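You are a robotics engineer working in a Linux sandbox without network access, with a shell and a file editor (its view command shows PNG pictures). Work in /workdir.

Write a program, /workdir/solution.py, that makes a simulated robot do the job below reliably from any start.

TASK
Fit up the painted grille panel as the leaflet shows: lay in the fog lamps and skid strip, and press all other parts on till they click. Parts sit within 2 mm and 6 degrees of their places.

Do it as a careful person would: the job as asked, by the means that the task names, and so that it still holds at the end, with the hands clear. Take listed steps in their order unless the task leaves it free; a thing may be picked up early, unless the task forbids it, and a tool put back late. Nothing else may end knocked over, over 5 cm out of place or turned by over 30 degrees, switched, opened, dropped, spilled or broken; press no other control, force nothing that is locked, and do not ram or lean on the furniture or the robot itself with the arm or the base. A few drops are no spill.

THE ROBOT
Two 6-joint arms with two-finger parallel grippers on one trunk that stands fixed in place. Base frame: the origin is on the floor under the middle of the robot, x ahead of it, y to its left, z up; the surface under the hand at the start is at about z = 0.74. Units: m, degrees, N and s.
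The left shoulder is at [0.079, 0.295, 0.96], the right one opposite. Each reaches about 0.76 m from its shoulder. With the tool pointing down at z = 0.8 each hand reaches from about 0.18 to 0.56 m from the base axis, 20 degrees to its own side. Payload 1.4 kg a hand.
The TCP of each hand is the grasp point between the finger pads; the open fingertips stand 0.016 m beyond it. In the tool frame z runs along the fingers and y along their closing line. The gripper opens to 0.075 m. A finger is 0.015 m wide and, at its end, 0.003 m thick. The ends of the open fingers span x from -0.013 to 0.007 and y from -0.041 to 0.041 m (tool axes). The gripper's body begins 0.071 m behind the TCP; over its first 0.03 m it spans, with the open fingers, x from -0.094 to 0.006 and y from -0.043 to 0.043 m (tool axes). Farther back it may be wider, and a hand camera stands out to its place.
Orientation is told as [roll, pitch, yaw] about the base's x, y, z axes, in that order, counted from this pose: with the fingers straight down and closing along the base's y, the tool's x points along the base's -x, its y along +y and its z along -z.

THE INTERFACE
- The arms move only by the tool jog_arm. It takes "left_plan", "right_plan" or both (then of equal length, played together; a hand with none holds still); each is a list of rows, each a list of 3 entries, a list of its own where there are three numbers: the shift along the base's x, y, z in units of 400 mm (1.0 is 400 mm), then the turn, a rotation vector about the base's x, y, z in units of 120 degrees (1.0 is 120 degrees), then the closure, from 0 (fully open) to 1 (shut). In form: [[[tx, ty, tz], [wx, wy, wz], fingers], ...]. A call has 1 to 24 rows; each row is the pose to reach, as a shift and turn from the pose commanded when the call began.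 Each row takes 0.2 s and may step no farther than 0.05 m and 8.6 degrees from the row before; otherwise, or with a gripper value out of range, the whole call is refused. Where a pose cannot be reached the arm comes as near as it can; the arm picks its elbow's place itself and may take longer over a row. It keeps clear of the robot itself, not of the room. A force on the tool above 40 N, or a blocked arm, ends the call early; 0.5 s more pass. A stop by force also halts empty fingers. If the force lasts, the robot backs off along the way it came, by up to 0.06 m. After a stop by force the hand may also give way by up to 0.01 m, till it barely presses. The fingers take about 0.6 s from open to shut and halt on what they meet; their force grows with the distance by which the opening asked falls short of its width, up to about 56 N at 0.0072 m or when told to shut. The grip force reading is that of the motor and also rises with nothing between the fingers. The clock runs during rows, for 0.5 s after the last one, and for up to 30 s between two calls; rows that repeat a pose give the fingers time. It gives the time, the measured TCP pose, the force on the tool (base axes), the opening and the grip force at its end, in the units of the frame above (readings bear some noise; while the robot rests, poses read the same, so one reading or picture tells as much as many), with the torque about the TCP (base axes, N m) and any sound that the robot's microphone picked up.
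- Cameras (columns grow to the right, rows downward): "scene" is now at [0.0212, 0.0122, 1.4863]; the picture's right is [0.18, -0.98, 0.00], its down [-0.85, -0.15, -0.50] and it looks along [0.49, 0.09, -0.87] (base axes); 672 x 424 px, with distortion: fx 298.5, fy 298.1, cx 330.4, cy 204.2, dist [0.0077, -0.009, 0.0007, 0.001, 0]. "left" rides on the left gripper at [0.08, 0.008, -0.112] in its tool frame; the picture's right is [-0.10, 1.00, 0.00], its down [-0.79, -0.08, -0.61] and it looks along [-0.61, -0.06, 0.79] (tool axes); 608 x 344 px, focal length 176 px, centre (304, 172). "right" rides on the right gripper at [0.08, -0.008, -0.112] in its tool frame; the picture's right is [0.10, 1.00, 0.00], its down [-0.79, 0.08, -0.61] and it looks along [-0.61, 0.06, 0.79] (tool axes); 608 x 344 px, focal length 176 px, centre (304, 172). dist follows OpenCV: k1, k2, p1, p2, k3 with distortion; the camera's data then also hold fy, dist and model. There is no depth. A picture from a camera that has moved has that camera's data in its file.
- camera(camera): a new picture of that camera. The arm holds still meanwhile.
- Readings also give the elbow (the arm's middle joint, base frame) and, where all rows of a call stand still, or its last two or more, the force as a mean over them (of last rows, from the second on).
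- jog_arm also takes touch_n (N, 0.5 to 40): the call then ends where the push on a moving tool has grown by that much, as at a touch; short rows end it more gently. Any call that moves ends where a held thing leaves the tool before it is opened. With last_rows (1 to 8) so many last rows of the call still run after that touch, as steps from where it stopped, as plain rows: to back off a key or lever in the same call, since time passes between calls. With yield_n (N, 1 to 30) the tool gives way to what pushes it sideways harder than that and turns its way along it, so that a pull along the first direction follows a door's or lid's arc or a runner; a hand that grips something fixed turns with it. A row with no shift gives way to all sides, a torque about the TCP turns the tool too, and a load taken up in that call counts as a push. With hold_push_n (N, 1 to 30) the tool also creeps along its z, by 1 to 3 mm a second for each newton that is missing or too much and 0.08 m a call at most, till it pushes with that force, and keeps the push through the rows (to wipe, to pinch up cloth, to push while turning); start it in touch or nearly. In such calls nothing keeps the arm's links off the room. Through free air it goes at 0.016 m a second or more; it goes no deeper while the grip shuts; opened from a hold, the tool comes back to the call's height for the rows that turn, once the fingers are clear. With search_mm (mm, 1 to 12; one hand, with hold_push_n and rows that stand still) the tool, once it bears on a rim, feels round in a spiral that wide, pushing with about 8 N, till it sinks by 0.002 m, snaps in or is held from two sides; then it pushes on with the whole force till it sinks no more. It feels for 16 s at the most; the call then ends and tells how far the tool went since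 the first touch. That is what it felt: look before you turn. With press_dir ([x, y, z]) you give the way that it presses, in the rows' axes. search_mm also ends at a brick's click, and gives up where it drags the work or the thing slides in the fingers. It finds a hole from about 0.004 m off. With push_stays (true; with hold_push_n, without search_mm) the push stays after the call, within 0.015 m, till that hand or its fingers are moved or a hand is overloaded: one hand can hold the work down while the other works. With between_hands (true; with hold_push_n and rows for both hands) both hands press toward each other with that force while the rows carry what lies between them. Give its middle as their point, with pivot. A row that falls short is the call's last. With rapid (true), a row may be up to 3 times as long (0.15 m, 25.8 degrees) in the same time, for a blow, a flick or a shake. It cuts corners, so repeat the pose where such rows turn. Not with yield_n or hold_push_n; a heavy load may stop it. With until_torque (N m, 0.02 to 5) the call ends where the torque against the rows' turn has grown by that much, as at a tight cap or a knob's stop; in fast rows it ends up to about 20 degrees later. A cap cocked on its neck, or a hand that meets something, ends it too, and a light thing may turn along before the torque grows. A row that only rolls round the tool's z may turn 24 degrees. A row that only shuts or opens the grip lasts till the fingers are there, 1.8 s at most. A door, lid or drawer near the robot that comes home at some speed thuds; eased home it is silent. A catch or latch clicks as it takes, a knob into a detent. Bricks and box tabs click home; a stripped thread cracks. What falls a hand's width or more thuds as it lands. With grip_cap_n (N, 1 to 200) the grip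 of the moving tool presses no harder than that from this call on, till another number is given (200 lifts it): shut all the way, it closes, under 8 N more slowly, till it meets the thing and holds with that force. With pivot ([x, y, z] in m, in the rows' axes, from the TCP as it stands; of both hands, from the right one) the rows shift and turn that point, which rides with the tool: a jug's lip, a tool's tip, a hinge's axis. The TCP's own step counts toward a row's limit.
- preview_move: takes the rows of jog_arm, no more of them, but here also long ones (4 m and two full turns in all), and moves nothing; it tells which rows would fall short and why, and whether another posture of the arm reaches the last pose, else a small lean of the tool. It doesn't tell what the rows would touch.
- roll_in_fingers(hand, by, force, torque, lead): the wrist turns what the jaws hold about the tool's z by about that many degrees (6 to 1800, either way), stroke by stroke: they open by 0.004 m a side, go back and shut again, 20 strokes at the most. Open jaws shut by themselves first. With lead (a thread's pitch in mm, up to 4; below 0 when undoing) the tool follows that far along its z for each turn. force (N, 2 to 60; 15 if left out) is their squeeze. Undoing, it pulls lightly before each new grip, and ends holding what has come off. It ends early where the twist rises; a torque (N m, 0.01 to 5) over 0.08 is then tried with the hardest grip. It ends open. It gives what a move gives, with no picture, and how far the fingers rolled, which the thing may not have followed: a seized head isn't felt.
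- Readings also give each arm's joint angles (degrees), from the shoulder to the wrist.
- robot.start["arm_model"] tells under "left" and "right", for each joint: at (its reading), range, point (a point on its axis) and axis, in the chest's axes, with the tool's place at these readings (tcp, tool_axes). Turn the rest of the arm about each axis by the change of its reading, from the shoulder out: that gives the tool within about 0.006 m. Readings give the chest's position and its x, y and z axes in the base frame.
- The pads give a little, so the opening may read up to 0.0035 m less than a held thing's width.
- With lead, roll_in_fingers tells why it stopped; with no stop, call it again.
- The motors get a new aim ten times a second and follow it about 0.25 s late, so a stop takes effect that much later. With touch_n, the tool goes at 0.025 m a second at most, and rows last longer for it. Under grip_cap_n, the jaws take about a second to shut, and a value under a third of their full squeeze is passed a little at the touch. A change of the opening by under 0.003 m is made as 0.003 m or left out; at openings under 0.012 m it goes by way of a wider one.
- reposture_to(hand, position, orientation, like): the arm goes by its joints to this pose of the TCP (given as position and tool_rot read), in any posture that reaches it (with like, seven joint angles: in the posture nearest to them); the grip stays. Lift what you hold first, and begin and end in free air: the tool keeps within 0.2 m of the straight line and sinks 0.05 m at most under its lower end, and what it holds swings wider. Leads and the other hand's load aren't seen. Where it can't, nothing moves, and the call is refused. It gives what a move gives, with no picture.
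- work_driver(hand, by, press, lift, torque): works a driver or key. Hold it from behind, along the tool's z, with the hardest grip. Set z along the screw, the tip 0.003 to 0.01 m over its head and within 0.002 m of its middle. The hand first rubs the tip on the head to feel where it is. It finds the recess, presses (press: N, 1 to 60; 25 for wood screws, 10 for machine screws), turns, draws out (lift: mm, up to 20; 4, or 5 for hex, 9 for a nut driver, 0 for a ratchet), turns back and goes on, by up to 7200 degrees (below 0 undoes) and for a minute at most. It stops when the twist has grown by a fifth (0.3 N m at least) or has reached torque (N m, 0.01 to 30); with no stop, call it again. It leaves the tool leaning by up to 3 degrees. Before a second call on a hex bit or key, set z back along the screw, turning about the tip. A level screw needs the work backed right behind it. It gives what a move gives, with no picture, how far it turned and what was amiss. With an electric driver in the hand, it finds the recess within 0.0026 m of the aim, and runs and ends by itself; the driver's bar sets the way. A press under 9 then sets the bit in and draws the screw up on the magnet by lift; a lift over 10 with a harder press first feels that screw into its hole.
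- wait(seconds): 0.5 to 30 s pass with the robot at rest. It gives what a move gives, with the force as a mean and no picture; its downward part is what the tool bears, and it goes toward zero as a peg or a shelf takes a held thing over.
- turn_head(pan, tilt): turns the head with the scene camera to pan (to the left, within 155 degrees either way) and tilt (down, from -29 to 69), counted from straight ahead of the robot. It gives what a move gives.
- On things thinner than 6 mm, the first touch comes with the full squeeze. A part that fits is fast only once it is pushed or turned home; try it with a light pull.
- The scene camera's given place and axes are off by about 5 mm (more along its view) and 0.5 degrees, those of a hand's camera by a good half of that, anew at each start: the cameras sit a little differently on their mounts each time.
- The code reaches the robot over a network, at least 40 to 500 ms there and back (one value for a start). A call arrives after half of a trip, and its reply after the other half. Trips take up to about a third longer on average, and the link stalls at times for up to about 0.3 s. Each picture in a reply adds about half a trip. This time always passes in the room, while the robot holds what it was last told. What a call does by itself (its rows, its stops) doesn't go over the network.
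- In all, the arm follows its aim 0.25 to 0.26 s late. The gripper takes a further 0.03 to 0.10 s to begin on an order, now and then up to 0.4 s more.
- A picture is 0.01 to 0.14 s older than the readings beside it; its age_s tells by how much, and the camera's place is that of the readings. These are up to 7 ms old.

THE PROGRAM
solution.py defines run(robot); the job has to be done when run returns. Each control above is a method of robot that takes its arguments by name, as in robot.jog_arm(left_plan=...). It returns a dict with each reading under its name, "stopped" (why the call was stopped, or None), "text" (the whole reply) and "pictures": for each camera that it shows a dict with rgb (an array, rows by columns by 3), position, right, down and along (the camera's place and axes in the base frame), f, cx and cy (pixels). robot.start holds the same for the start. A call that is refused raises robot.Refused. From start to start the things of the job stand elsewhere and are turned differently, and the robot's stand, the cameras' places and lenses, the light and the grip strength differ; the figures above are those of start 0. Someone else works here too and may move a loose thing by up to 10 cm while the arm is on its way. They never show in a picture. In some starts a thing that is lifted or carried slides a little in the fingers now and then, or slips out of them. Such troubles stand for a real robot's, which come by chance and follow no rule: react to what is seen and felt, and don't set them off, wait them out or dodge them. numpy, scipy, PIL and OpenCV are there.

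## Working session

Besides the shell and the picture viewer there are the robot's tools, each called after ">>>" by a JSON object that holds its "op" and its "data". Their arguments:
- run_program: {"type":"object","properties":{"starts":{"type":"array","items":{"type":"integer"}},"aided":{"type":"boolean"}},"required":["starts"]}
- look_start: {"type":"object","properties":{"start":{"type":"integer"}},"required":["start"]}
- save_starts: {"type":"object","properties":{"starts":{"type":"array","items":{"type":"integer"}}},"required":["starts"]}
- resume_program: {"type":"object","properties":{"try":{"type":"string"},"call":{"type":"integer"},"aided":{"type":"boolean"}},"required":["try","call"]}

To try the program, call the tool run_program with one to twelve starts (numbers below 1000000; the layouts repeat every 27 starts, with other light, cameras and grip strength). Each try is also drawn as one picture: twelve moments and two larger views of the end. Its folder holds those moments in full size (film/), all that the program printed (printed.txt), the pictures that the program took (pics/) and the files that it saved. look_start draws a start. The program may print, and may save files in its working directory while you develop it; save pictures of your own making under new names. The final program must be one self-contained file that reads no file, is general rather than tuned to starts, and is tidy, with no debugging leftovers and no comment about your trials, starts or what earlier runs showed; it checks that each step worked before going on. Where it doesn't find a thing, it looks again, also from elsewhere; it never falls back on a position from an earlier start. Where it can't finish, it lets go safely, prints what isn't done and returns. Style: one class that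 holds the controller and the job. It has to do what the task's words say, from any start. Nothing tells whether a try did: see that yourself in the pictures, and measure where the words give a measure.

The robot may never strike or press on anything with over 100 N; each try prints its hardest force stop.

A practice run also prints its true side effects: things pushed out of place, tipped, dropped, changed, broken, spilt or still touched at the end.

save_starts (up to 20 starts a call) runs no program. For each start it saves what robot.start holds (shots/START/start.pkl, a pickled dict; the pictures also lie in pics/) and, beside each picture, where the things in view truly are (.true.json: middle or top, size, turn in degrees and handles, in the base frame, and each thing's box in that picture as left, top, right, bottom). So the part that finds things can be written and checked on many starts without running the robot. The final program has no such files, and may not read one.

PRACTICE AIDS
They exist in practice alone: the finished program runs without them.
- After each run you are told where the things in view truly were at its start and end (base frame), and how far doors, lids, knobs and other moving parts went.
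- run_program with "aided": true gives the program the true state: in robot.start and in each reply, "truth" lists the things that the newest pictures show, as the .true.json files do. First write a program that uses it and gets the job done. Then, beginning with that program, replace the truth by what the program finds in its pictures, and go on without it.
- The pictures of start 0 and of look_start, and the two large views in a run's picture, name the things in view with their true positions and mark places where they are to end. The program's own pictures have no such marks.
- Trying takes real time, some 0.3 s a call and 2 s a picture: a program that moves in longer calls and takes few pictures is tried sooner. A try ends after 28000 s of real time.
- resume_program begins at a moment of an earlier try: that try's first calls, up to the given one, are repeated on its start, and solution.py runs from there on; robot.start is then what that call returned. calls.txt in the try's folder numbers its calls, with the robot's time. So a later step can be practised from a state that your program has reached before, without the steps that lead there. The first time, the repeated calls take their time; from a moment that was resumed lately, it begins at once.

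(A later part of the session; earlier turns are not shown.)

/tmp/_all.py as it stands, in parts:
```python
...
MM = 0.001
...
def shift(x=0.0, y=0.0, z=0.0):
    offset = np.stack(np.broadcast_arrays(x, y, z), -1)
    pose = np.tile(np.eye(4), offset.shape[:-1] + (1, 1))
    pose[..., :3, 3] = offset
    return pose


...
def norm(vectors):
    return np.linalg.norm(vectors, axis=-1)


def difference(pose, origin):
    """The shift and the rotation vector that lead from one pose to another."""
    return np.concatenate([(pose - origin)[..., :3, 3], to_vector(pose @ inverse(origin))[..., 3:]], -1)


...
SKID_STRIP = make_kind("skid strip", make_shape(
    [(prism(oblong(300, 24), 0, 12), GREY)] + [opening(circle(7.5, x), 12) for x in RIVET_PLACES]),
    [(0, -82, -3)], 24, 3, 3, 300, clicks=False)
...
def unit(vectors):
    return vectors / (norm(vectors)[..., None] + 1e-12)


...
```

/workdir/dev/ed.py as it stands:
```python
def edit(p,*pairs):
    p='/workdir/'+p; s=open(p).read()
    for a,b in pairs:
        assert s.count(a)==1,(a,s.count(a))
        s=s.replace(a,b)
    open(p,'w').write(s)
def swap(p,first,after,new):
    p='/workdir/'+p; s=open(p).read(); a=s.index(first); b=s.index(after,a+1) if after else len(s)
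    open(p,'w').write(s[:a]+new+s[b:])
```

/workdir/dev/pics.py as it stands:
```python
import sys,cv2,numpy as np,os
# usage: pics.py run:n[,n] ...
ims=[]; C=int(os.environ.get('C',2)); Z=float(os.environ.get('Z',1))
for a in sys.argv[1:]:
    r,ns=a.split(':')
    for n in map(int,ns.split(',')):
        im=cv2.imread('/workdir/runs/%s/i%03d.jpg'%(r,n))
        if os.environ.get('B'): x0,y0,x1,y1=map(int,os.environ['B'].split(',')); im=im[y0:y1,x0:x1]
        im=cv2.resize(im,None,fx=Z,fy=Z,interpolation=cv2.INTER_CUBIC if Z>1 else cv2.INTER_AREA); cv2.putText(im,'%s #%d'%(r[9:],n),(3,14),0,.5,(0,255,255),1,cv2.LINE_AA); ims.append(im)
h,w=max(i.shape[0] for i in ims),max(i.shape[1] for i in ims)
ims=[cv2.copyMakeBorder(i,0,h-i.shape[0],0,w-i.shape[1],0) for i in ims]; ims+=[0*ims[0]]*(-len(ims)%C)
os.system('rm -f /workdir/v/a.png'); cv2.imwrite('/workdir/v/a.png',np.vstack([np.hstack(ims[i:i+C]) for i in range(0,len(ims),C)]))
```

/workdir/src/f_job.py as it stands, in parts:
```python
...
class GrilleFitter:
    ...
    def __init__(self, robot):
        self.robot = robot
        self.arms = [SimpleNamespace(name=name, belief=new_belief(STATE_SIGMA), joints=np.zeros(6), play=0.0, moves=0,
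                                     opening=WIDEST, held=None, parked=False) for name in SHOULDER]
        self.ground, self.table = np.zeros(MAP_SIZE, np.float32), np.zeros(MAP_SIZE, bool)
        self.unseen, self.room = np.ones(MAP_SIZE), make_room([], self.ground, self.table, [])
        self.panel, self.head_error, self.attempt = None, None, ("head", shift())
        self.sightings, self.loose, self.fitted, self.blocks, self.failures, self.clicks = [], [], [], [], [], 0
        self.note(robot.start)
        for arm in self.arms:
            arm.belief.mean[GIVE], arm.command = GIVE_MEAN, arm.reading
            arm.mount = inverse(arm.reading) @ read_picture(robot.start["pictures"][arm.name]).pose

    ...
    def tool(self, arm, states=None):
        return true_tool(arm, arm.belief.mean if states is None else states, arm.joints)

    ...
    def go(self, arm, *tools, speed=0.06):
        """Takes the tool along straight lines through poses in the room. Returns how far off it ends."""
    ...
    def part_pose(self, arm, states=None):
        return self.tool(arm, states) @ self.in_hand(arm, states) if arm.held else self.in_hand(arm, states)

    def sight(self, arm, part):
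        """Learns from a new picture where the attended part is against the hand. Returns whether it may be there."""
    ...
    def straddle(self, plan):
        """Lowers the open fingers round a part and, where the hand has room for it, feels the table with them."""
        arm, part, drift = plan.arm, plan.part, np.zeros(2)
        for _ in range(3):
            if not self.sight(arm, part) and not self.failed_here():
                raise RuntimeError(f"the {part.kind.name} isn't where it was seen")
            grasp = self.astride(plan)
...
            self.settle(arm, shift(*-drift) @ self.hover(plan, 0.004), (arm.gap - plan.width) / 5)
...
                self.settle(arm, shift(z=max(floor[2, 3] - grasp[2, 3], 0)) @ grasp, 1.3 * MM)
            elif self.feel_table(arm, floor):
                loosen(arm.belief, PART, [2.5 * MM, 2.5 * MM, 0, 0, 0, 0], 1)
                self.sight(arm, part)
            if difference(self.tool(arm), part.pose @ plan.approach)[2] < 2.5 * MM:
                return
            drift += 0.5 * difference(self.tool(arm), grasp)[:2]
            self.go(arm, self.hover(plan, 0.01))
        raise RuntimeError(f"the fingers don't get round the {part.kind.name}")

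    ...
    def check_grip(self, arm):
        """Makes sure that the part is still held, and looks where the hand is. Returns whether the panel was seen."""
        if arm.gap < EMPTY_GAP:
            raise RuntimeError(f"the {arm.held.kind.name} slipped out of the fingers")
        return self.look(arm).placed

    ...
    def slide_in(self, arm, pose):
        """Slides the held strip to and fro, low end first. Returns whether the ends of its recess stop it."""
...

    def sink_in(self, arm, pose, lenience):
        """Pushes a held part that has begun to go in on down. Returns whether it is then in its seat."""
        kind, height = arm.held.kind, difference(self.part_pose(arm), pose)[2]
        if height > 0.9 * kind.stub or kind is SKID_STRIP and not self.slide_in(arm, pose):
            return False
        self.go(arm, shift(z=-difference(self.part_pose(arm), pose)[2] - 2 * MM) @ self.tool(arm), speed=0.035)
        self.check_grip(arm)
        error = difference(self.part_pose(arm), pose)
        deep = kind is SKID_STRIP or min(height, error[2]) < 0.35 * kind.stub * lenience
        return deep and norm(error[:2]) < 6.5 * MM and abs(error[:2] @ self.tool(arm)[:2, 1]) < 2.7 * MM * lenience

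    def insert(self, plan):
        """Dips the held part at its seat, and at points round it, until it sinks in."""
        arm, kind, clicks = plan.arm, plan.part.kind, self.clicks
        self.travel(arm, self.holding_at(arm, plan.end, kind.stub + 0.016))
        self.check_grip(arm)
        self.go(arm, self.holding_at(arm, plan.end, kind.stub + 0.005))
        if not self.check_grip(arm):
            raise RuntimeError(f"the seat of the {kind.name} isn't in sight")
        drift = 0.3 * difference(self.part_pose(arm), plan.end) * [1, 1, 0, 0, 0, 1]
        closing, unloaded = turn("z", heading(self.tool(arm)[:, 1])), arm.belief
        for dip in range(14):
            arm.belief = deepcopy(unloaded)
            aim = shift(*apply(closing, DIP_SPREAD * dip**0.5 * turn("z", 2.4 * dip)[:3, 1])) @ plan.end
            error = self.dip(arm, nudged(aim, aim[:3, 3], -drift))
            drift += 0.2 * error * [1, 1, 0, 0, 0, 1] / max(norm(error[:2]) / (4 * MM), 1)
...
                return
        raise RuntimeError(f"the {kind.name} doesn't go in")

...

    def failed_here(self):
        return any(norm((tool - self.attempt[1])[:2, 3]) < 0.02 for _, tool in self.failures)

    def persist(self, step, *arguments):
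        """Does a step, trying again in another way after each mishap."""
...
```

```bash
cd /workdir && cat > /tmp/e.py <<'E'
exec(open('/workdir/dev/ed.py').read())
swap('src/f_job.py','    def sink_in(self','    def insert(self','''    def sink_in(self, arm, pose, lenience):
        """Pushes a held part that has begun to go in on down. Returns whether it is then in its seat."""
        kind, first = arm.held.kind, difference(self.part_pose(arm), pose)
        if first[2] > 0.9 * kind.stub or kind is SKID_STRIP and not self.slide_in(arm, pose):
            return False
        self.go(arm, shift(z=-difference(self.part_pose(arm), pose)[2] - 2 * MM) @ self.tool(arm), speed=0.035)
        self.check_grip(arm)
        errors = np.array([first, difference(self.part_pose(arm), pose)])
        deep = errors[:, 2].min() < 0.35 * kind.stub * lenience
        centred = np.abs(errors[:, :2] @ unit(self.tool(arm)[:2, 1])).max() < 2.2 * MM * lenience
        return norm(errors[1, :2]) < 6.5 * MM and (kind is SKID_STRIP or deep and centred)

''')
edit('src/f_job.py',
("""            if not self.sight(arm, part) and not self.failed_here():
""","""            if not self.sight(arm, part) and self.doubted != len(self.fitted):
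                self.doubted = len(self.fitted)  # once is enough: chrome may show no outline from here
"""),
("""    def failed_here(self):
        return any(norm((tool - self.attempt[1])[:2, 3]) < 0.02 for _, tool in self.failures)

""",""),
("""self.panel, self.head_error, self.attempt = None, None, ("head", shift())""","""self.panel, self.head_error, self.doubted, self.attempt = None, None, None, ("head", shift())"""))
E
python3 /tmp/e.py; grep -n "def insert" src/f_job.py; dev/ln.sh 027_start205 895 1005 | grep -E "sight|felt|PLAN" | cut -c1-90 | sed 's/ T \[.*//' | paste -sd' ' | fold -w 3000;  Z=1.5 B=150,20,460,230 C=3 python3 dev/pics.py 027_start205:212,216,220
```

```text
517:    def insert(self, plan):
904 PLAN rivet right cost 243 at [173.8 -324.4] [-25 10 -81] -> [4 9 -81] w18 STOP [285.6  908 sight #212 [-6.5 6.2 31.3 -0.2 -0.6 -0.6]  912 felt 15.0 False 914 sight #213 [-2.4 7.5 31.5 0.1 0.2 0.]  916 felt 22.5 False 918 sight #214 [-9.2 10.9 28.3 -0.6 -0.8 0.2]  920 felt 22.3 False 926 PLAN rivet right cost 263 at [175.2 -324.1] [26 3 81] -> [-2 -3 71] w22 STOP [373. -29 929 sight #216 [-3.1 -11.1 30.1 0.8 4.5 -9.4]  935 felt 20.9 False 937 sight #217 [-2. -6.4 31.7 0.4 -0.1 0.2]  943 felt 21.3 False 945 sight #218 [-1.6 -6.5 32.1 0.5 -0.3 0.2]  951 felt 20.8 False 957 PLAN rivet right cost 314 at [173.3 -322.7] [27 4 80] -> [-1 -4 -90] w23 STOP [283.6 - 961 sight #220 [-2.9 -14.5 30.2 1.4 3.6 -7.5]  963 felt 21.1 False 965 sight #221 [-1.7 -16. 28.7 0.7 -0. -0.8]  967 felt 21.0 False 969 sight #222 [-1.7 -11.3 29.9 0.3 -0.4 1.]  972 felt 20.9 False 978 PLAN rivet right cost 337 at [173.9 -324.] [29 8 84] -> [0 6 60] w21 STOP [408.3 -357. 982 sight #224 [-4.5 -10.3 25.8 1.5 4. -7.2]  988 felt 22.2 False 990 sight #225 [-5.4 -6.8 26.7 0.6 -0.7 -0.2]  996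 felt 22.1 False 998 sight #226 [-5.2 -5.7 26.8 0.3 -0.5 0.2]  1004 felt 22.1 False
```

View /workdir/v/a.png

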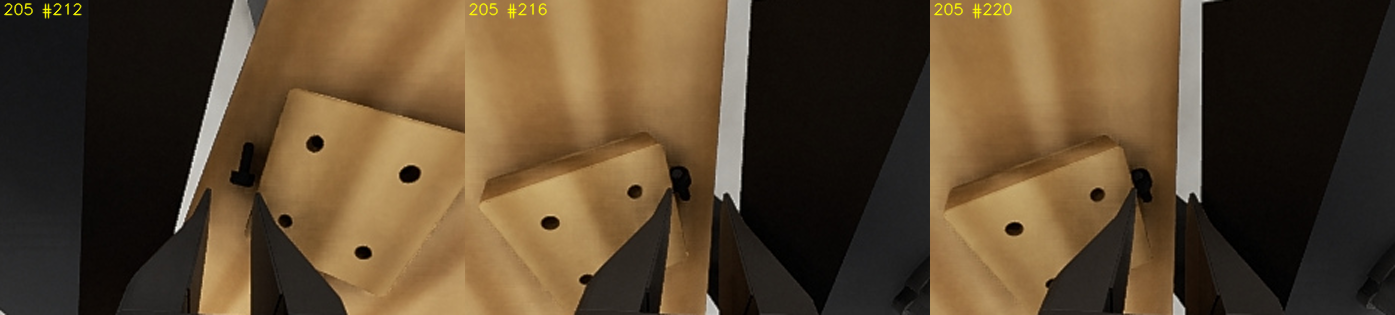

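```bash
cd /workdir && ls && wc -l src/*.py && cat src/f_job.py
```

```text
__pycache__
dev
old
pics
runs
shots
solution.py
src
src_017
src_018
src_019
src_021
src_023
start0
v
  185 src/a_core.py
  140 src/b_shapes.py
  181 src/c_vision.py
  316 src/d_plan.py
  214 src/e_finding.py
  656 src/f_job.py
    7 src/z_run.py
 1699 total


PARKED = {"left": shift(0.12, 0.56, 1.0) @ turn("z", 70 * DEG) @ FINGERS_DOWN,
          "right": shift(0.12, -0.56, 1.0) @ turn("z", -70 * DEG) @ FINGERS_DOWN}
HEAD_TURNS = [(0, 60), (-12, 55), (12, 64)]
EMPTY_GAP = 2 * MM
TIP_GIVE = 0.5 * MM
GRIP_SIGMA = [0.6, 0.3, 0.55, 0.5, 0.7, 0.7]
DIP_SPREAD = np.array([0.5, 1.6, 0]) * MM  # the jaws centre a part, so it is mostly off across their closing line
STIR_FORCES = np.array([(sideways * np.cos(angle), sideways * np.sin(angle), -3)
                        for angle, sideways in enumerate([0, *np.linspace(0.7, 1.7, 19), 0.8, 0])])


class GrilleFitter:
    """The controller and the job. A step that fails raises RuntimeError and is tried again from a fresh look."""

    def __init__(self, robot):
        self.robot = robot
        self.arms = [SimpleNamespace(name=name, belief=new_belief(STATE_SIGMA), joints=np.zeros(6), play=0.0, moves=0,
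                                     opening=WIDEST, held=None, parked=False) for name in SHOULDER]
        self.ground, self.table = np.zeros(MAP_SIZE, np.float32), np.zeros(MAP_SIZE, bool)
        self.unseen, self.room = np.ones(MAP_SIZE), make_room([], self.ground, self.table, [])
        self.panel, self.head_error, self.doubted, self.attempt = None, None, None, ("head", shift())
        self.sightings, self.loose, self.fitted, self.blocks, self.failures, self.clicks = [], [], [], [], [], 0
        self.note(robot.start)
        for arm in self.arms:
            arm.belief.mean[GIVE], arm.command = GIVE_MEAN, arm.reading
            arm.mount = inverse(arm.reading) @ read_picture(robot.start["pictures"][arm.name]).pose

    # Moving

    def call(self, control, **arguments):
        """Uses one of the robot's controls, and counts the parts that are heard to click home or come off."""
        try:
            reply = getattr(self.robot, control)(**arguments)
        except self.robot.Refused as refusal:
            raise RuntimeError(f"{control} was refused ({refusal})") from None
        self.clicks += len(re.findall(r"\bsnap\b", reply["text"])) - len(re.findall(r"\bpop\b", reply["text"]))
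        return reply

    def note(self, reply):
        for arm in self.arms:
            reading = shift(*reply[arm.name + "_position"])
            reading[:3, :3] = Rotation.from_euler("xyz", reply[arm.name + "_tool_rot"], degrees=True).as_matrix()
            self.follow(arm, reading @ FINGERS_DOWN)
            arm.gap, arm.force = reply[arm.name + "_gripper_width"], np.array(reply[arm.name + "_wrist_force"])

    def follow(self, arm, reading):
        joints = backward(inverse(SHOULDER[arm.name]) @ reading)
        step = joints - arm.joints
        arm.reading, arm.joints, arm.play = reading, joints, np.clip(arm.play - step[0] / GIVE_MEAN[0], -1, 1)
        keep = np.exp(-norm(step) / 0.6 - min(10 * norm(step), 0.03))
        stretched = 1 + max(50 - joints[2] / DEG, 0) / 8
        loosen(arm.belief, LOCAL, LOCAL_SIGMA * stretched * np.sqrt(1 - keep**2), keep)

    def tool(self, arm, states=None):
        return true_tool(arm, arm.belief.mean if states is None else states, arm.joints)

    def command(self, arm, poses):
        rows = [[(step[:3] / 0.4).tolist(), (step[3:] / DEG / 120).tolist(), float(max(1 - arm.opening / WIDEST, 0))]
                for step in difference(np.array(poses), arm.command)]
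        reply = self.call("jog_arm", **{arm.name + "_plan": rows})
        self.note(reply)
        arm.parked, arm.command = False, poses[-1]
        return reply

    def jog(self, arm, goals, speed):
        """Commands a list of poses; raises if the arm is stopped on the way."""
        poses = [arm.command]
        for goal in goals:
            step = to_vector(inverse(poses[-1]) @ goal)
            count = int(max(5 * norm(step[:3]) / speed, norm(step[3:]) / (8 * DEG))) + 1
            poses += list(poses[-1] @ to_pose(np.outer(np.arange(1, count + 1) / count, step)))
        for first in range(1, len(poses), 24):
            reply = self.command(arm, poses[first:first + 24])
            if "robot's body" in reply["text"]:
                self.command(arm, [shift(0.025, 0, 0.02) @ arm.command] * 3)
            if reply["stopped"] or "out of reach" in reply["text"]:
                arm.command, arm.moves = arm.reading, 0
                raise RuntimeError(f"the {arm.name} arm was held up ({reply['stopped'] or 'out of reach'})")

    def steer(self, arm, waypoints, speed):
        """Goes through joint readings, leading each joint by its friction. Returns how far off the tool ends."""
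        lead = np.clip(backward(inverse(SHOULDER[arm.name]) @ arm.command) - arm.joints, -FRICTION, FRICTION)
        waypoints, commands = limited(waypoints), []
        for last, joints in zip([arm.joints, *waypoints], waypoints):
            sliding = FRICTION * np.sign(joints - last)
            lead = sliding + (lead - sliding) * np.exp(-np.abs(joints - last) / (0.15 * DEG))
            commands.append(SHOULDER[arm.name] @ forward(joints + lead))
        commands = np.array(commands + commands[-1:] * 2)
        self.jog(arm, shift(x=np.maximum(4 * MM - platform_gap(apply(commands, whole_hand(arm.gap))), 0)) @ commands, speed)
        return difference(arm.reading, SHOULDER[arm.name] @ forward(waypoints[-1]))

    def go(self, arm, *tools, speed=0.06):
        """Takes the tool along straight lines through poses in the room. Returns how far off it ends."""
        route = [self.tool(arm)]
        for tool in tools:
            step = to_vector(inverse(route[-1]) @ tool)
            count = int(6 * norm(step[:3]) / speed) + 1
            route += list(route[-1] @ to_pose(np.outer(np.arange(1, count + 1) / count, step)))
        return self.steer(arm, joints_for(arm, np.array(route[1:])), 0.2)[:3]

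    def settle(self, arm, tool, tolerance):
        """Goes to a pose more exactly than friction allows in one move."""
        lead = np.zeros(3)
        for _ in range(5):
            error = self.go(arm, shift(*lead) @ tool) + lead
            if norm(error) < tolerance:
                break
            lead -= 0.6 * np.clip(error, -4 * MM, 4 * MM)

    def set_jaws(self, arm, opening):
        arm.opening = opening
        self.jog(arm, [arm.command] * 5, 0.2)

    def rise(self, arm, height):
        self.go(arm, shift(z=height) @ self.tool(arm))

    def touch_down(self, arm, tool):
        """Lowers the tool a little past a pose, and farther if need be, until something bears it."""
        for beyond in (6 * MM, 11 * MM, 17 * MM, 24 * MM):
            if self.go(arm, shift(z=-beyond) @ tool, speed=0.04)[2] > 3.2 * MM:
                return
        raise RuntimeError(f"the {arm.name} hand met nothing on its way down")

    def press(self, arm):
        """Bears straight down, harder each time, until there is a click. Then eases off the same way."""
        rest, clicks = arm.joints, self.clicks
        give = yielding(rest)[2]
        most = 0.21 / norm((forward(rest - give) - forward(rest))[:3, 3])
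        for force in np.unique(np.minimum([12, 19, 24, 28, 31, 34], most)):
            aim = arm.joints - force * give
            self.jog(arm, [SHOULDER[arm.name] @ forward(aim)] * 3, 0.08)
            if self.clicks > clicks or norm(arm.force) > 30:
                break
        self.jog(arm, SHOULDER[arm.name] @ forward(np.linspace(aim, rest, 5)), 0.12)

    def travel(self, arm, tool):
        for other in self.arms:
            if other is not arm:
                self.park(other)
        self.attempt = arm.name, tool
        self.cross(arm, joints_for(arm, tool))

    def park(self, arm):
        if not arm.parked:
            self.cross(arm, backward(inverse(SHOULDER[arm.name]) @ PARKED[arm.name]))
            arm.parked = True

    def cross(self, arm, goal):
        """Up, across and down to a posture, drawing the arm in or out if something tall stands in the way."""
        count = int(np.abs((goal - arm.joints) * [1.5, 1, 1, 1, 1, 1]).max() / (6 * DEG)) + 2
        direct = true_tool(arm, arm.belief.mean, np.linspace(arm.joints, goal, count))
        points = whole_hand(arm.gap)
        if arm.held:
            points = np.vstack([points, apply(self.in_hand(arm), arm.held.kind.shape.points[::5])])
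        inward = unit((SHOULDER[arm.name] - direct)[:, :2, 3]) * np.minimum(3 * np.sin(np.linspace(0, np.pi, count)), 1)[:, None]
        routes = []
        for pull in (0, -0.04, 0.04, -0.08, 0.08, -0.14, 0.14, 0.2) if count > 3 else (0,):
            route = shift(*(pull * inward).T) @ direct
            level = (route[:, 2, 3] - clearance(self.room.coarse, apply(route, points))).max() + 0.02
            route[:, 2, 3] = np.maximum(route[:, 2, 3], min(level, 0.87))
            joints = limited(joints_for(arm, route))
            swept = apply(true_tool(arm, arm.belief.mean, joints), points)
            cramped, blocked = np.maximum(0.015 - platform_gap(swept), 0), clearance(self.room.coarse, swept) < 0
            routes.append((abs(pull) + np.sum(20 * cramped + blocked), joints))
        joints = min(routes, key=lambda entry: entry[0])[1]
        descent = joints[-1] + np.outer([0, 0, 0.1, 0.5, 1], goal - joints[-1])
        error = self.steer(arm, np.vstack([joints[:1], joints, descent]), 0.12 if arm.held else 0.22)
        # The robot doesn't tell which pose it was last commanded; moves through free air show it.
        arm.moves += 1
        arm.command = nudged(arm.command, arm.command[:3, 3], error / min(arm.moves, 6))

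    # Seeing

    def take_picture(self, camera):
        return read_picture(self.call("camera", camera=camera)["pictures"][camera])

    def hand_bodies(self, arm):
        return [(FINGERS[side], shift(y=side * arm.gap / 2)) for side in FINGERS] + [(PALM, shift())]

    def fixed_bodies(self):
        return [(PANEL, self.panel)] + bodies_of(self.fitted)

    def camera(self, arm, states):
        return self.tool(arm, states) @ arm.mount @ to_pose(states[..., MOUNT])

    def in_view(self, arm, leaving_out):
        """The bodies that may hide something from a hand's camera, in its frame."""
        if arm.held:
            arm.held.pose = self.part_pose(arm)
        parts = without(self.fitted + self.loose + [arm.held], [None, *leaving_out])
        return moved(inverse(self.camera(arm, arm.belief.mean)), moved(self.tool(arm), self.hand_bodies(arm)) + bodies_of(parts))

    def look(self, arm):
        """Takes a picture with a hand's camera and learns from the panel in it where the hand truly is."""
        picture = self.take_picture(arm.name)
        self.follow(arm, picture.pose @ inverse(arm.mount))
        marks = [part for part in self.fitted if WOOD not in part.kind.shape.colours]
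        least_share = 0.5
        for doubt, least_length in ((0, 30), (0.25, 90)):
            belief = deepcopy(arm.belief)
            for block in (OFFSETS, BASE):
                loosen(belief, block, doubt * STATE_SIGMA[block], 1)
            fit = trace(picture, belief, lambda states: inverse(self.camera(arm, states)),
                        [(PANEL, self.panel)] + bodies_of(marks), self.in_view(arm, marks))
            picture.placed = (fit.share > least_share and fit.length > least_length
                              and fit.surprise < min(3 + fit.length / 60, 14 * fit.share - 4))
            if picture.placed:
                arm.belief = fit
                break
            least_share = np.clip(fit.share + 0.25, 0.6, 0.75)
        picture.pose = self.camera(arm, arm.belief.mean)
        return picture

    def attend(self, arm, pose, about, sigma):
        """Starts a new estimate of the pose of a part: in the room or, if it is held, in the tool's frame."""
        arm.focus = pose, about
        loosen(arm.belief, PART, np.multiply(sigma, [MM, MM, MM, DEG, DEG, DEG]))

    def in_hand(self, arm, states=None):
        return nudged(*arm.focus, (arm.belief.mean if states is None else states)[..., PART])

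    def part_pose(self, arm, states=None):
        return self.tool(arm, states) @ self.in_hand(arm, states) if arm.held else self.in_hand(arm, states)

    def sight(self, arm, part):
        """Learns from a new picture where the attended part is against the hand. Returns whether it may be there."""
        picture = self.look(arm)
        others = self.in_view(arm, [part]) + [(PANEL, inverse(picture.pose) @ self.panel)]
        fit = trace(picture, arm.belief, lambda states: inverse(self.camera(arm, states)) @ self.part_pose(arm, states),
                    [(part.kind.shape, shift())], others)
        if fit.share > 0.4 and fit.surprise < 8 * fit.share:
            arm.belief = fit
        part.pose = self.part_pose(arm)
        return fit.share > 0.35 or fit.length <= 10 * fit.share

    def calibrate(self, arm):
        """Finds the hand's camera against its fingers, then the arm's errors from views of the panel."""
        side = np.sign(SHOULDER[arm.name][1, 3])
        centre = apply(self.panel, [-0.1 * side, -0.03, 0])
        centre[0] = min(centre[0], 0.45)
        bearing = heading(centre - SHOULDER[arm.name][:3, 3])
        self.travel(arm, shift(0.4, 0.42 * side, 0.86) @ turn("y", 10 * DEG) @ FINGERS_DOWN)
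        for opening in (WIDEST, 0.025):
            self.set_jaws(arm, opening)
            fit = trace(self.take_picture(arm.name), arm.belief,
                        lambda states: inverse(arm.mount @ to_pose(states[..., MOUNT])), self.hand_bodies(arm), [])
            if fit.share > 0.5:
                arm.belief = fit
        placed = 0
        for yaw, pitch, height in ((0, -10, 0.11), (70, -10, 0.08), (30, -32, 0.08), (-40, -5, 0.08), (0, 0, 0.13)):
            self.travel(arm, shift(*centre) @ shift(z=height) @ turn("z", bearing + side * yaw * DEG)
                        @ turn("y", pitch * DEG) @ FINGERS_DOWN)
            placed += self.look(arm).placed
            if placed == 4:
                break
        if placed < 2:
            raise RuntimeError(f"the {arm.name} hand's camera doesn't find the panel")

    def take_stock(self, leaving_out=None):
        """Decides which sighting is which part, and maps all that may be in the way."""
        self.loose = identify(self.sightings, [kind for kind in LEAFLET for _ in self.open_seats(kind)])
        parts = self.loose + [matches[0] for matches in others_than(self.sightings, self.loose) if matches[0].worth > 0.3]
        bodies = self.fixed_bodies() + self.blocks + bodies_of(without(parts, [leaving_out]))
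        self.room = make_room(bodies, self.ground, self.table, self.failures)

    def notice(self, picture, hiding=()):
        """Brings the sightings up to date with a picture."""
        view = lay_out(picture, [*self.fixed_bodies(), (PLATFORM, shift()), *hiding])
< truncated lines 296-382 >
...s out of reach, slants badly, or has no room beside the part."""
        grasp, spare = plan.part.pose @ plan.approach, (7 if plan.part.kind.length > 0.1 else 2) * MM
        return (plan.cost > 400 or abs(grasp[2, 1]) > 0.37
                or clearance(self.room.fine, apply(grasp, finger_points(plan.width + spare))) < 0)

    def shove(self, part, arm, route):
        self.set_jaws(arm, 0)
        self.take_stock()
        self.travel(arm, shift(z=0.03) @ route[0])
        self.look(arm)
        for height in (0.02, 0):
            self.settle(arm, shift(z=height) @ route[0], 1.5 * MM)
        self.go(arm, *route[1:], speed=0.03)
        part.pose = route[2] @ inverse(route[1]) @ part.pose
        clear = route[0] @ inverse(route[1]) @ route[2]
        self.go(arm, shift(z=3 * MM) @ clear, shift(z=0.03) @ clear)

    def get_at(self, kind, fetched=None):
        """Returns the plan for a part, after sliding the part clear if it is awkward to grip where it lies."""
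        plan = self.single_out(kind, fetched)
        for _ in range(4):
            shove = self.awkward(plan) and plan_shove(self.arms, self.room, plan.part)
            if not shove:
                break
            self.shove(plan.part, *shove)
            plan = self.single_out(kind, fetched and plan.part)
        if np.isinf(plan.cost):
            raise RuntimeError(f"the {kind.name} is out of reach")
        return plan

    def astride(self, plan):
        """The pose in which the open fingers stand round a part. If they slant, the lower one gets more room."""
        grasp = plan.part.pose @ plan.approach
        return grasp @ shift(y=-0.01 * grasp[2, 1])

    def hover(self, plan, height):
        """The pose over a part from which the fingers come down round it."""
        grasp = self.astride(plan)
        return shift(z=height - clearance(self.room.coarse, apply(grasp, fingertips(plan.width + 6 * MM)))) @ grasp

    def feel_table(self, arm, floor):
        """Touches the table to learn the hand's height. Returns whether it got down to it."""
        self.touch_down(arm, floor)
        tips = whole_hand(arm.gap)
        tip = tips[apply(self.tool(arm), tips)[:, 2].argmin()]
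        fit = adjust(arm.belief, lambda states: apply(self.tool(arm, states), tip)[:, 2:] + TIP_GIVE - TABLE_Z, 0.4 * MM)
        roomy = clearance(self.room.fine, apply(floor, finger_points(arm.gap + 8 * MM) * [1.3, 1, 1])) > 0
        reached = fit.surprise < 3.5 or roomy and lowest(self.tool(arm), tips) < TABLE_Z + 7 * MM
        if reached:
            arm.belief = fit
        return reached

    def straddle(self, plan):
        """Lowers the open fingers round a part and, where the hand has room for it, feels the table with them."""
        arm, part, drift = plan.arm, plan.part, np.zeros(2)
        for _ in range(3):
            if not self.sight(arm, part) and self.doubted != len(self.fitted):
                self.doubted = len(self.fitted)  # once is enough: chrome may show no outline from here
                raise RuntimeError(f"the {part.kind.name} isn't where it was seen")
            grasp = self.astride(plan)
            floor = shift(*-drift, TABLE_Z - lowest(grasp, whole_hand(arm.gap))) @ grasp
            self.settle(arm, shift(*-drift) @ self.hover(plan, 0.004), (arm.gap - plan.width) / 5)
            if clearance(self.room.coarse, apply(floor, HAND_POINTS)) < 0.9 * HEADROOM:
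                self.settle(arm, shift(z=max(floor[2, 3] - grasp[2, 3], 0)) @ grasp, 1.3 * MM)
            elif self.feel_table(arm, floor):
                loosen(arm.belief, PART, [2.5 * MM, 2.5 * MM, 0, 0, 0, 0], 1)
                self.sight(arm, part)
            if difference(self.tool(arm), part.pose @ plan.approach)[2] < 2.5 * MM:
                return
            drift += 0.5 * difference(self.tool(arm), grasp)[:2]
            self.go(arm, self.hover(plan, 0.01))
        raise RuntimeError(f"the fingers don't get round the {part.kind.name}")

    def pick(self, plan):
        arm, part, kind = plan.arm, plan.part, plan.part.kind
        low = shift(z=-0.01) @ part.pose @ plan.approach
        spares = [spare for spare in (9 * MM, 12 * MM, 16 * MM)
                  if clearance(self.room.fine, apply(low, finger_points(plan.width + spare + 4 * MM))) > 0]
        self.set_jaws(arm, plan.width + max(spares, default=6 * MM))
        self.take_stock()
        self.travel(arm, self.hover(plan, 0.011))
        yaw_doubt = 8 if part.tilt else 0.3 / kind.length if kind.length else 0
        self.attend(arm, part.pose, middle(part), [3.5, 3.5, 0, 0, 0, yaw_doubt])
        self.straddle(plan)
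        self.settle(arm, part.pose @ plan.approach, 1.3 * MM)
        self.set_jaws(arm, 0)
        if arm.gap < EMPTY_GAP or abs(arm.gap + MM - plan.width) > (1.8 * MM if plan.seat is not None else 0.025):
            raise RuntimeError(f"the fingers missed the {kind.name}")
        slip = to_vector(shift(*-PAD) @ inverse(self.tool(arm)) @ part.pose @ plan.approach @ shift(*PAD))
        upright = self.tool(arm)[2, :3]
        squaring = np.append([0, 0, 0], 0.6 * upright[1] * np.cross([0, 1, 0], upright))  # slanting jaws tip what they grip
        arm.held, self.sightings = part, others_than(self.sightings, [part])
        self.take_stock()
        self.attend(arm, nudged(inverse(plan.grip), PAD, slip * [1, 0, 1, 0, 1, 0] + squaring * (plan.seat is None)), PAD, GRIP_SIGMA)
        if plan.seat is not None:
            self.sight(arm, part)
        arm.taken_from = self.part_pose(arm)
        self.rise(arm, 0.015)

    def check_grip(self, arm):
        """Makes sure that the part is still held, and looks where the hand is. Returns whether the panel was seen."""
        if arm.gap < EMPTY_GAP:
            raise RuntimeError(f"the {arm.held.kind.name} slipped out of the fingers")
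        return self.look(arm).placed

    def holding_at(self, arm, pose, height=0.0):
        return shift(z=height) @ pose @ inverse(self.in_hand(arm))

    def let_go(self, arm):
        arm.held = None
        self.set_jaws(arm, arm.gap + 0.009)
        self.rise(arm, 0.035)

    def put_down(self, arm, pose):
        part = arm.held
        self.travel(arm, self.holding_at(arm, pose, 0.02))
        self.check_grip(arm)
        self.touch_down(arm, self.holding_at(arm, pose))
        self.rise(arm, 0.5 * MM)
        part.pose = shift(*difference(self.part_pose(arm), pose)[:2]) @ pose
        self.let_go(arm)
        self.sightings.append([part])
        self.take_stock()

    def dip(self, arm, pose):
        """Sets the held part down at a pose, stirs it round under a light push and bears down. Returns how far off it is."""
        kind = arm.held.kind
        heights = kind.stub + np.array([4, 3, -2]) * MM
        lift = max(heights[0] - difference(self.part_pose(arm), pose)[2], 0)
        self.go(arm, shift(z=lift) @ self.tool(arm), *self.holding_at(arm, pose, heights), speed=0.035)
        rim = joints_for(arm, self.holding_at(arm, pose, heights[-1]))
        give = yielding(rim, self.in_hand(arm)[:3, 3])
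        push = max((16 if kind in SLATS else 11) * MM / (give[2] ** 2 @ STIFFNESS), 4)
        self.steer(arm, rim + np.vstack([STIR_FORCES, np.linspace(STIR_FORCES[-1], [0, 0, -push], 3)]) @ give, 0.2)
        self.check_grip(arm)
        return difference(self.part_pose(arm), pose)

    def slide_in(self, arm, pose):
        """Slides the held strip to and fro, low end first. Returns whether the ends of its recess stop it."""
        places = [to_vector(inverse(pose) @ self.part_pose(arm))]
        for along in np.copysign(1, places[0][4]) * np.array([0.02, -0.024, 0.02]):
            self.go(arm, *[self.holding_at(arm, pose @ shift(x), -6 * MM) for x in (0, along)])
            self.check_grip(arm)
            places.append(to_vector(inverse(pose) @ self.part_pose(arm)))
            if len(places) > 2 and abs(places[-1][0] - places[-2][0]) < 3.5 * MM:
                return True
        return False

    def sink_in(self, arm, pose, lenience):
        """Pushes a held part that has begun to go in on down. Returns whether it is then in its seat."""
        kind, first = arm.held.kind, difference(self.part_pose(arm), pose)
        if first[2] > 0.9 * kind.stub or kind is SKID_STRIP and not self.slide_in(arm, pose):
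            return False
        self.go(arm, shift(z=-difference(self.part_pose(arm), pose)[2] - 2 * MM) @ self.tool(arm), speed=0.035)
        self.check_grip(arm)
        errors = np.array([first, difference(self.part_pose(arm), pose)])
        deep = errors[:, 2].min() < 0.35 * kind.stub * lenience
        centred = np.abs(errors[:, :2] @ unit(self.tool(arm)[:2, 1])).max() < 2.2 * MM * lenience
        return norm(errors[1, :2]) < 6.5 * MM and (kind is SKID_STRIP or deep and centred)

    def insert(self, plan):
        """Dips the held part at its seat, and at points round it, until it sinks in."""
        arm, kind, clicks = plan.arm, plan.part.kind, self.clicks
        self.travel(arm, self.holding_at(arm, plan.end, kind.stub + 0.016))
        self.check_grip(arm)
        self.go(arm, self.holding_at(arm, plan.end, kind.stub + 0.005))
        if not self.check_grip(arm):
            raise RuntimeError(f"the seat of the {kind.name} isn't in sight")
        drift = 0.3 * difference(self.part_pose(arm), plan.end) * [1, 1, 0, 0, 0, 1]
        closing, unloaded = turn("z", heading(self.tool(arm)[:, 1])), arm.belief
        for dip in range(14):
            arm.belief = deepcopy(unloaded)
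            aim = shift(*apply(closing, DIP_SPREAD * dip**0.5 * turn("z", 2.4 * dip)[:3, 1])) @ plan.end
            error = self.dip(arm, nudged(aim, aim[:3, 3], -drift))
            drift += 0.2 * error * [1, 1, 0, 0, 0, 1] / max(norm(error[:2]) / (4 * MM), 1)
            if self.sink_in(arm, plan.end, 1 + 0.05 * dip) or self.clicks > clicks:
                return
        raise RuntimeError(f"the {kind.name} doesn't go in")

    def click_due(self):
        return self.clicks < sum(part.kind.clicks for part in self.fitted)

    def push_home(self, part):
        opening = 0.047 if part.kind is LAMP_RING else 0.0
        self.take_stock()
        arm, tool = plan_press(self.arms, self.room, part, opening)
        self.set_jaws(arm, opening)
        self.travel(arm, shift(z=0.014) @ tool)
        self.look(arm)
        self.settle(arm, shift(z=0.009) @ tool, 2 * MM)
        self.touch_down(arm, tool)
        self.press(arm)
        self.rise(arm, 0.02)
        if self.click_due():
            self.report(f"the {part.kind.name} didn't click")

    def take_back(self, plan):
        """Grips the last part again in its seat, just as it was held when it went in."""
        arm = plan.arm
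        self.set_jaws(arm, plan.width + 0.011)
        self.travel(arm, shift(z=0.025) @ plan.left_at)
        self.look(arm)
        for height in (0.015, 0):
            self.settle(arm, shift(z=height) @ plan.left_at, 1.3 * MM)
        self.set_jaws(arm, 0)
        arm.held = self.fitted.pop()
        self.attend(arm, inverse(plan.grip), PAD, GRIP_SIGMA)
        self.take_stock()

    # The job

    def open_seats(self, kind):
        taken = [part.pose for part in of_kind(self.fitted, kind)]
        return [seat for seat in self.panel @ kind.seats if not any(np.allclose(seat, pose) for pose in taken)]

    def far_parts(self):
        """The parts that will be hard to get at once the panel is fitted up. Some may be hidden behind it."""
        for side in (-1, 1):
            spots = apply(self.panel, [(side * x, y, TABLE_Z - PANEL_Z) for x in np.linspace(0, 0.24, 9) for y in (0.13, 0.15)])
            self.view_spots(spots, np.ones(len(spots)), self.arms)
        seated = [(kind.shape, seat) for kind in LEAFLET for seat in self.open_seats(kind)]
        room = make_room(self.fixed_bodies() + seated, self.ground, self.table, [])
        return [part for part in self.loose if trouble_to_grip(self.arms, room, part, part.pose[None]) > 110]

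    def fetch(self, part):
        plan = self.get_at(part.kind, part)
        self.pick(plan)
        self.put_down(plan.arm, plan.end)

    def lay_in(self, kind):
        """Takes one part of a kind to a seat, putting it down for a better grip on the way if need be."""
        for _ in range(4):
            plan = self.get_at(kind)
            self.pick(plan)
            if plan.seat is not None:
                self.insert(plan)
                plan.part.pose, plan.left_at, plan.arm.held = plan.seat, self.tool(plan.arm), None
                self.fitted.append(plan.part)
                return plan
            self.put_down(plan.arm, plan.end)
        raise RuntimeError(f"the {kind.name} can't be gripped as its seat needs")

    def free_hands(self):
        for arm in self.arms:
            if arm.held and arm.gap > EMPTY_GAP:
                self.rise(arm, 0.03)
                self.put_down(arm, arm.taken_from)
            elif not arm.parked:
                self.let_go(arm)
        self.take_stock()

    def report(self, trouble):
        """Tells of a mishap, and keeps the pose that led to it so that the next plan avoids it."""
        print(f"Trouble: {trouble}.")
        self.failures.append(self.attempt)

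    def persist(self, step, *arguments):
        """Does a step, trying again in another way after each mishap."""
        for attempt in range(6):
            try:
                if attempt:
                    self.free_hands()
                return step(*arguments)
            except (RuntimeError, ValueError) as trouble:
                self.report(trouble)
        raise RuntimeError("too many mishaps")

    def fit(self, kind):
        """Lays a part in and presses it home. One that won't click is taken out and laid in anew."""
        for _ in range(3):
            plan = self.persist(self.lay_in, kind)
            self.persist(self.free_hands)
            for _ in range(2):
                if self.click_due():
                    self.persist(self.push_home, plan.part)
            if not self.click_due():
                return
            self.persist(self.take_back, plan)
            self.persist(self.free_hands)
        raise RuntimeError(f"the {kind.name} doesn't click")

    def run(self):
        try:
            self.persist(self.survey)
            for arm in self.arms:
                self.persist(self.calibrate, arm)
            for part in self.persist(self.far_parts):
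                try:
                    self.persist(self.fetch, part)
                except RuntimeError:
                    self.persist(self.free_hands)
            for kind in LEAFLET:
                for _ in kind.seats:
                    self.fit(kind)
        except RuntimeError:
            self.persist(self.free_hands)
            names = [kind.name for kind in LEAFLET for _ in kind.seats]
            print("Not done:", ", ".join(names[len(self.fitted) - self.click_due():]))
        for arm in self.arms:
            self.persist(self.park, arm)
```

```bash
cd /workdir && sed -n 280,385p src/f_job.py
```

```text
        """Looks over the table from the head, with both arms out of the way."""
        for arm in self.arms:
            self.park(arm)
        pan, tilt = HEAD_TURNS[len(self.failures) % len(HEAD_TURNS)]
        self.call("turn_head", pan=pan, tilt=tilt)
        picture = self.take_picture("scene")
        if self.panel is None:
            self.panel, self.head_error = find_panel(picture)
        picture.pose, self.unseen[:], self.ground[:] = picture.pose @ self.head_error, 1, 0
        view = self.notice(picture)
        self.blocks = find_block(view) or self.blocks
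        self.ground, self.table = np.float32((TABLE_Z + 0.25) * view.bulky), ~grown(~view.table, 0.02)
        self.take_stock()

    def view_spots(self, spots, weights, arms, doubted=()):
        """Takes a hand's camera over some spots. Doubted parts count only if they are seen anew."""
        self.sightings = others_than(self.sightings, doubted)
        self.take_stock()
        arm, tool = plan_view(arms, self.room, spots, weights)
        self.travel(arm, tool)
        return self.notice(self.look(arm), moved(self.tool(arm), self.hand_bodies(arm)))

    def missing(self, kind):
        """Whether a kind is still to be found. A slat's length is only sure once all slats are told apart."""
        return any(self.open_seats(other) and not of_kind(self.loose, other) for other in (SLATS if kind in SLATS else [kind]))

    def look_for(self, kind):
        """Looks with the hands' cameras wherever the table has been seen least, until a part of a kind turns up."""
        spots = MAP_POINTS[::8, ::8]
        for _ in range(3 if of_kind(self.loose, kind) else 10):
            likely = (grown(self.table, 0.07) & (self.room.coarse < TABLE_Z + MM))[::8, ::8] & (reach_to(spots) < LONGEST_REACH) & (spots[..., 0] > 0.16)
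            self.view_spots(spots[likely], self.unseen[::8, ::8][likely], self.arms)
            if not self.missing(kind):
                return

    # Handling

    def choose(self, parts, stopover=None):
        """Plans the next carry for whichever of some like parts and whichever of their seats go together best."""
        options = []
        for part in parts:
            self.take_stock(part)
            options += [(plan_carry(self.arms, self.room, part, seat, stopover=False), seat) for seat in self.open_seats(part.kind)]
        plan, seat = min(options, key=lambda option: (option[0].cost, option[0].reach))
        self.take_stock(plan.part)
        # Half-hidden slats may be mistaken for one another, so one of them is first laid out in the open.
        unsure = [kind for kind in SLATS if self.open_seats(kind) and not any(part.whole for part in of_kind(self.loose, kind))]
        return plan_carry(self.arms, self.room, plan.part, seat, plan.part.kind in unsure[1:] or stopover)

    def single_out(self, kind, fetched=None):
        """Finds a part of a kind, makes sure of it from close by, and returns the plan for it.

        fetched: an earlier sighting of the very part that is wanted, if it is only to be brought nearer.
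        """
        surveyed = False
        for _ in range(7):
            if (self.missing(kind) or fetched and len(of_kind(self.loose, kind)) < len(kind.seats)) and not surveyed:
                self.survey()
                surveyed = True
            if self.missing(kind):
                self.look_for(kind)
            parts = of_kind(self.loose, kind)
            if not parts:
                break
            plan = self.choose([nearest(parts, fetched)] if fetched else parts)
            extent = np.array([max(kind.length, kind.width), kind.width, 0]) / 2 + 0.02
            spots = apply(shift(*middle(plan.part)[:2], TABLE_Z + 0.01) @ turn("z", heading(plan.part.pose[:, 0])),
                          [extent * (x, y, 0) for x in (-1, -0.5, 0, 0.5, 1) for y in (-1, 0, 1)])
            view = self.view_spots(spots, np.ones(len(spots)), [plan.arm] if plan.cost < 200 else self.arms, [plan.part])
            seen = [part for part in of_kind(self.loose, kind)
                    if part.eye is view.eye and (part.whole or norm(middle(part) - middle(plan.part)) < 8 * MM)]
            if seen:
                return self.choose([nearest(seen, plan.part)], bool(fetched) or None)
            self.failures.append(self.attempt)
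        raise RuntimeError(f"no {kind.name} is in sight")

    def awkward(self, plan):
        """Whether a grip is out of reach, slants badly, or has no room beside the part."""
        grasp, spare = plan.part.pose @ plan.approach, (7 if plan.part.kind.length > 0.1 else 2) * MM
        return (plan.cost > 400 or abs(grasp[2, 1]) > 0.37
                or clearance(self.room.fine, apply(grasp, finger_points(plan.width + spare))) < 0)

    def shove(self, part, arm, route):
        self.set_jaws(arm, 0)
        self.take_stock()
        self.travel(arm, shift(z=0.03) @ route[0])
        self.look(arm)
        for height in (0.02, 0):
            self.settle(arm, shift(z=height) @ route[0], 1.5 * MM)
        self.go(arm, *route[1:], speed=0.03)
        part.pose = route[2] @ inverse(route[1]) @ part.pose
        clear = route[0] @ inverse(route[1]) @ route[2]
        self.go(arm, shift(z=3 * MM) @ clear, shift(z=0.03) @ clear)

    def get_at(self, kind, fetched=None):
        """Returns the plan for a part, after sliding the part clear if it is awkward to grip where it lies."""
        plan = self.single_out(kind, fetched)
        for _ in range(4):
            shove = self.awkward(plan) and plan_shove(self.arms, self.room, plan.part)
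            if not shove:
                break
            self.shove(plan.part, *shove)
            plan = self.single_out(kind, fetched and plan.part)
        if np.isinf(plan.cost):
            raise RuntimeError(f"the {kind.name} is out of reach")
        return plan
```

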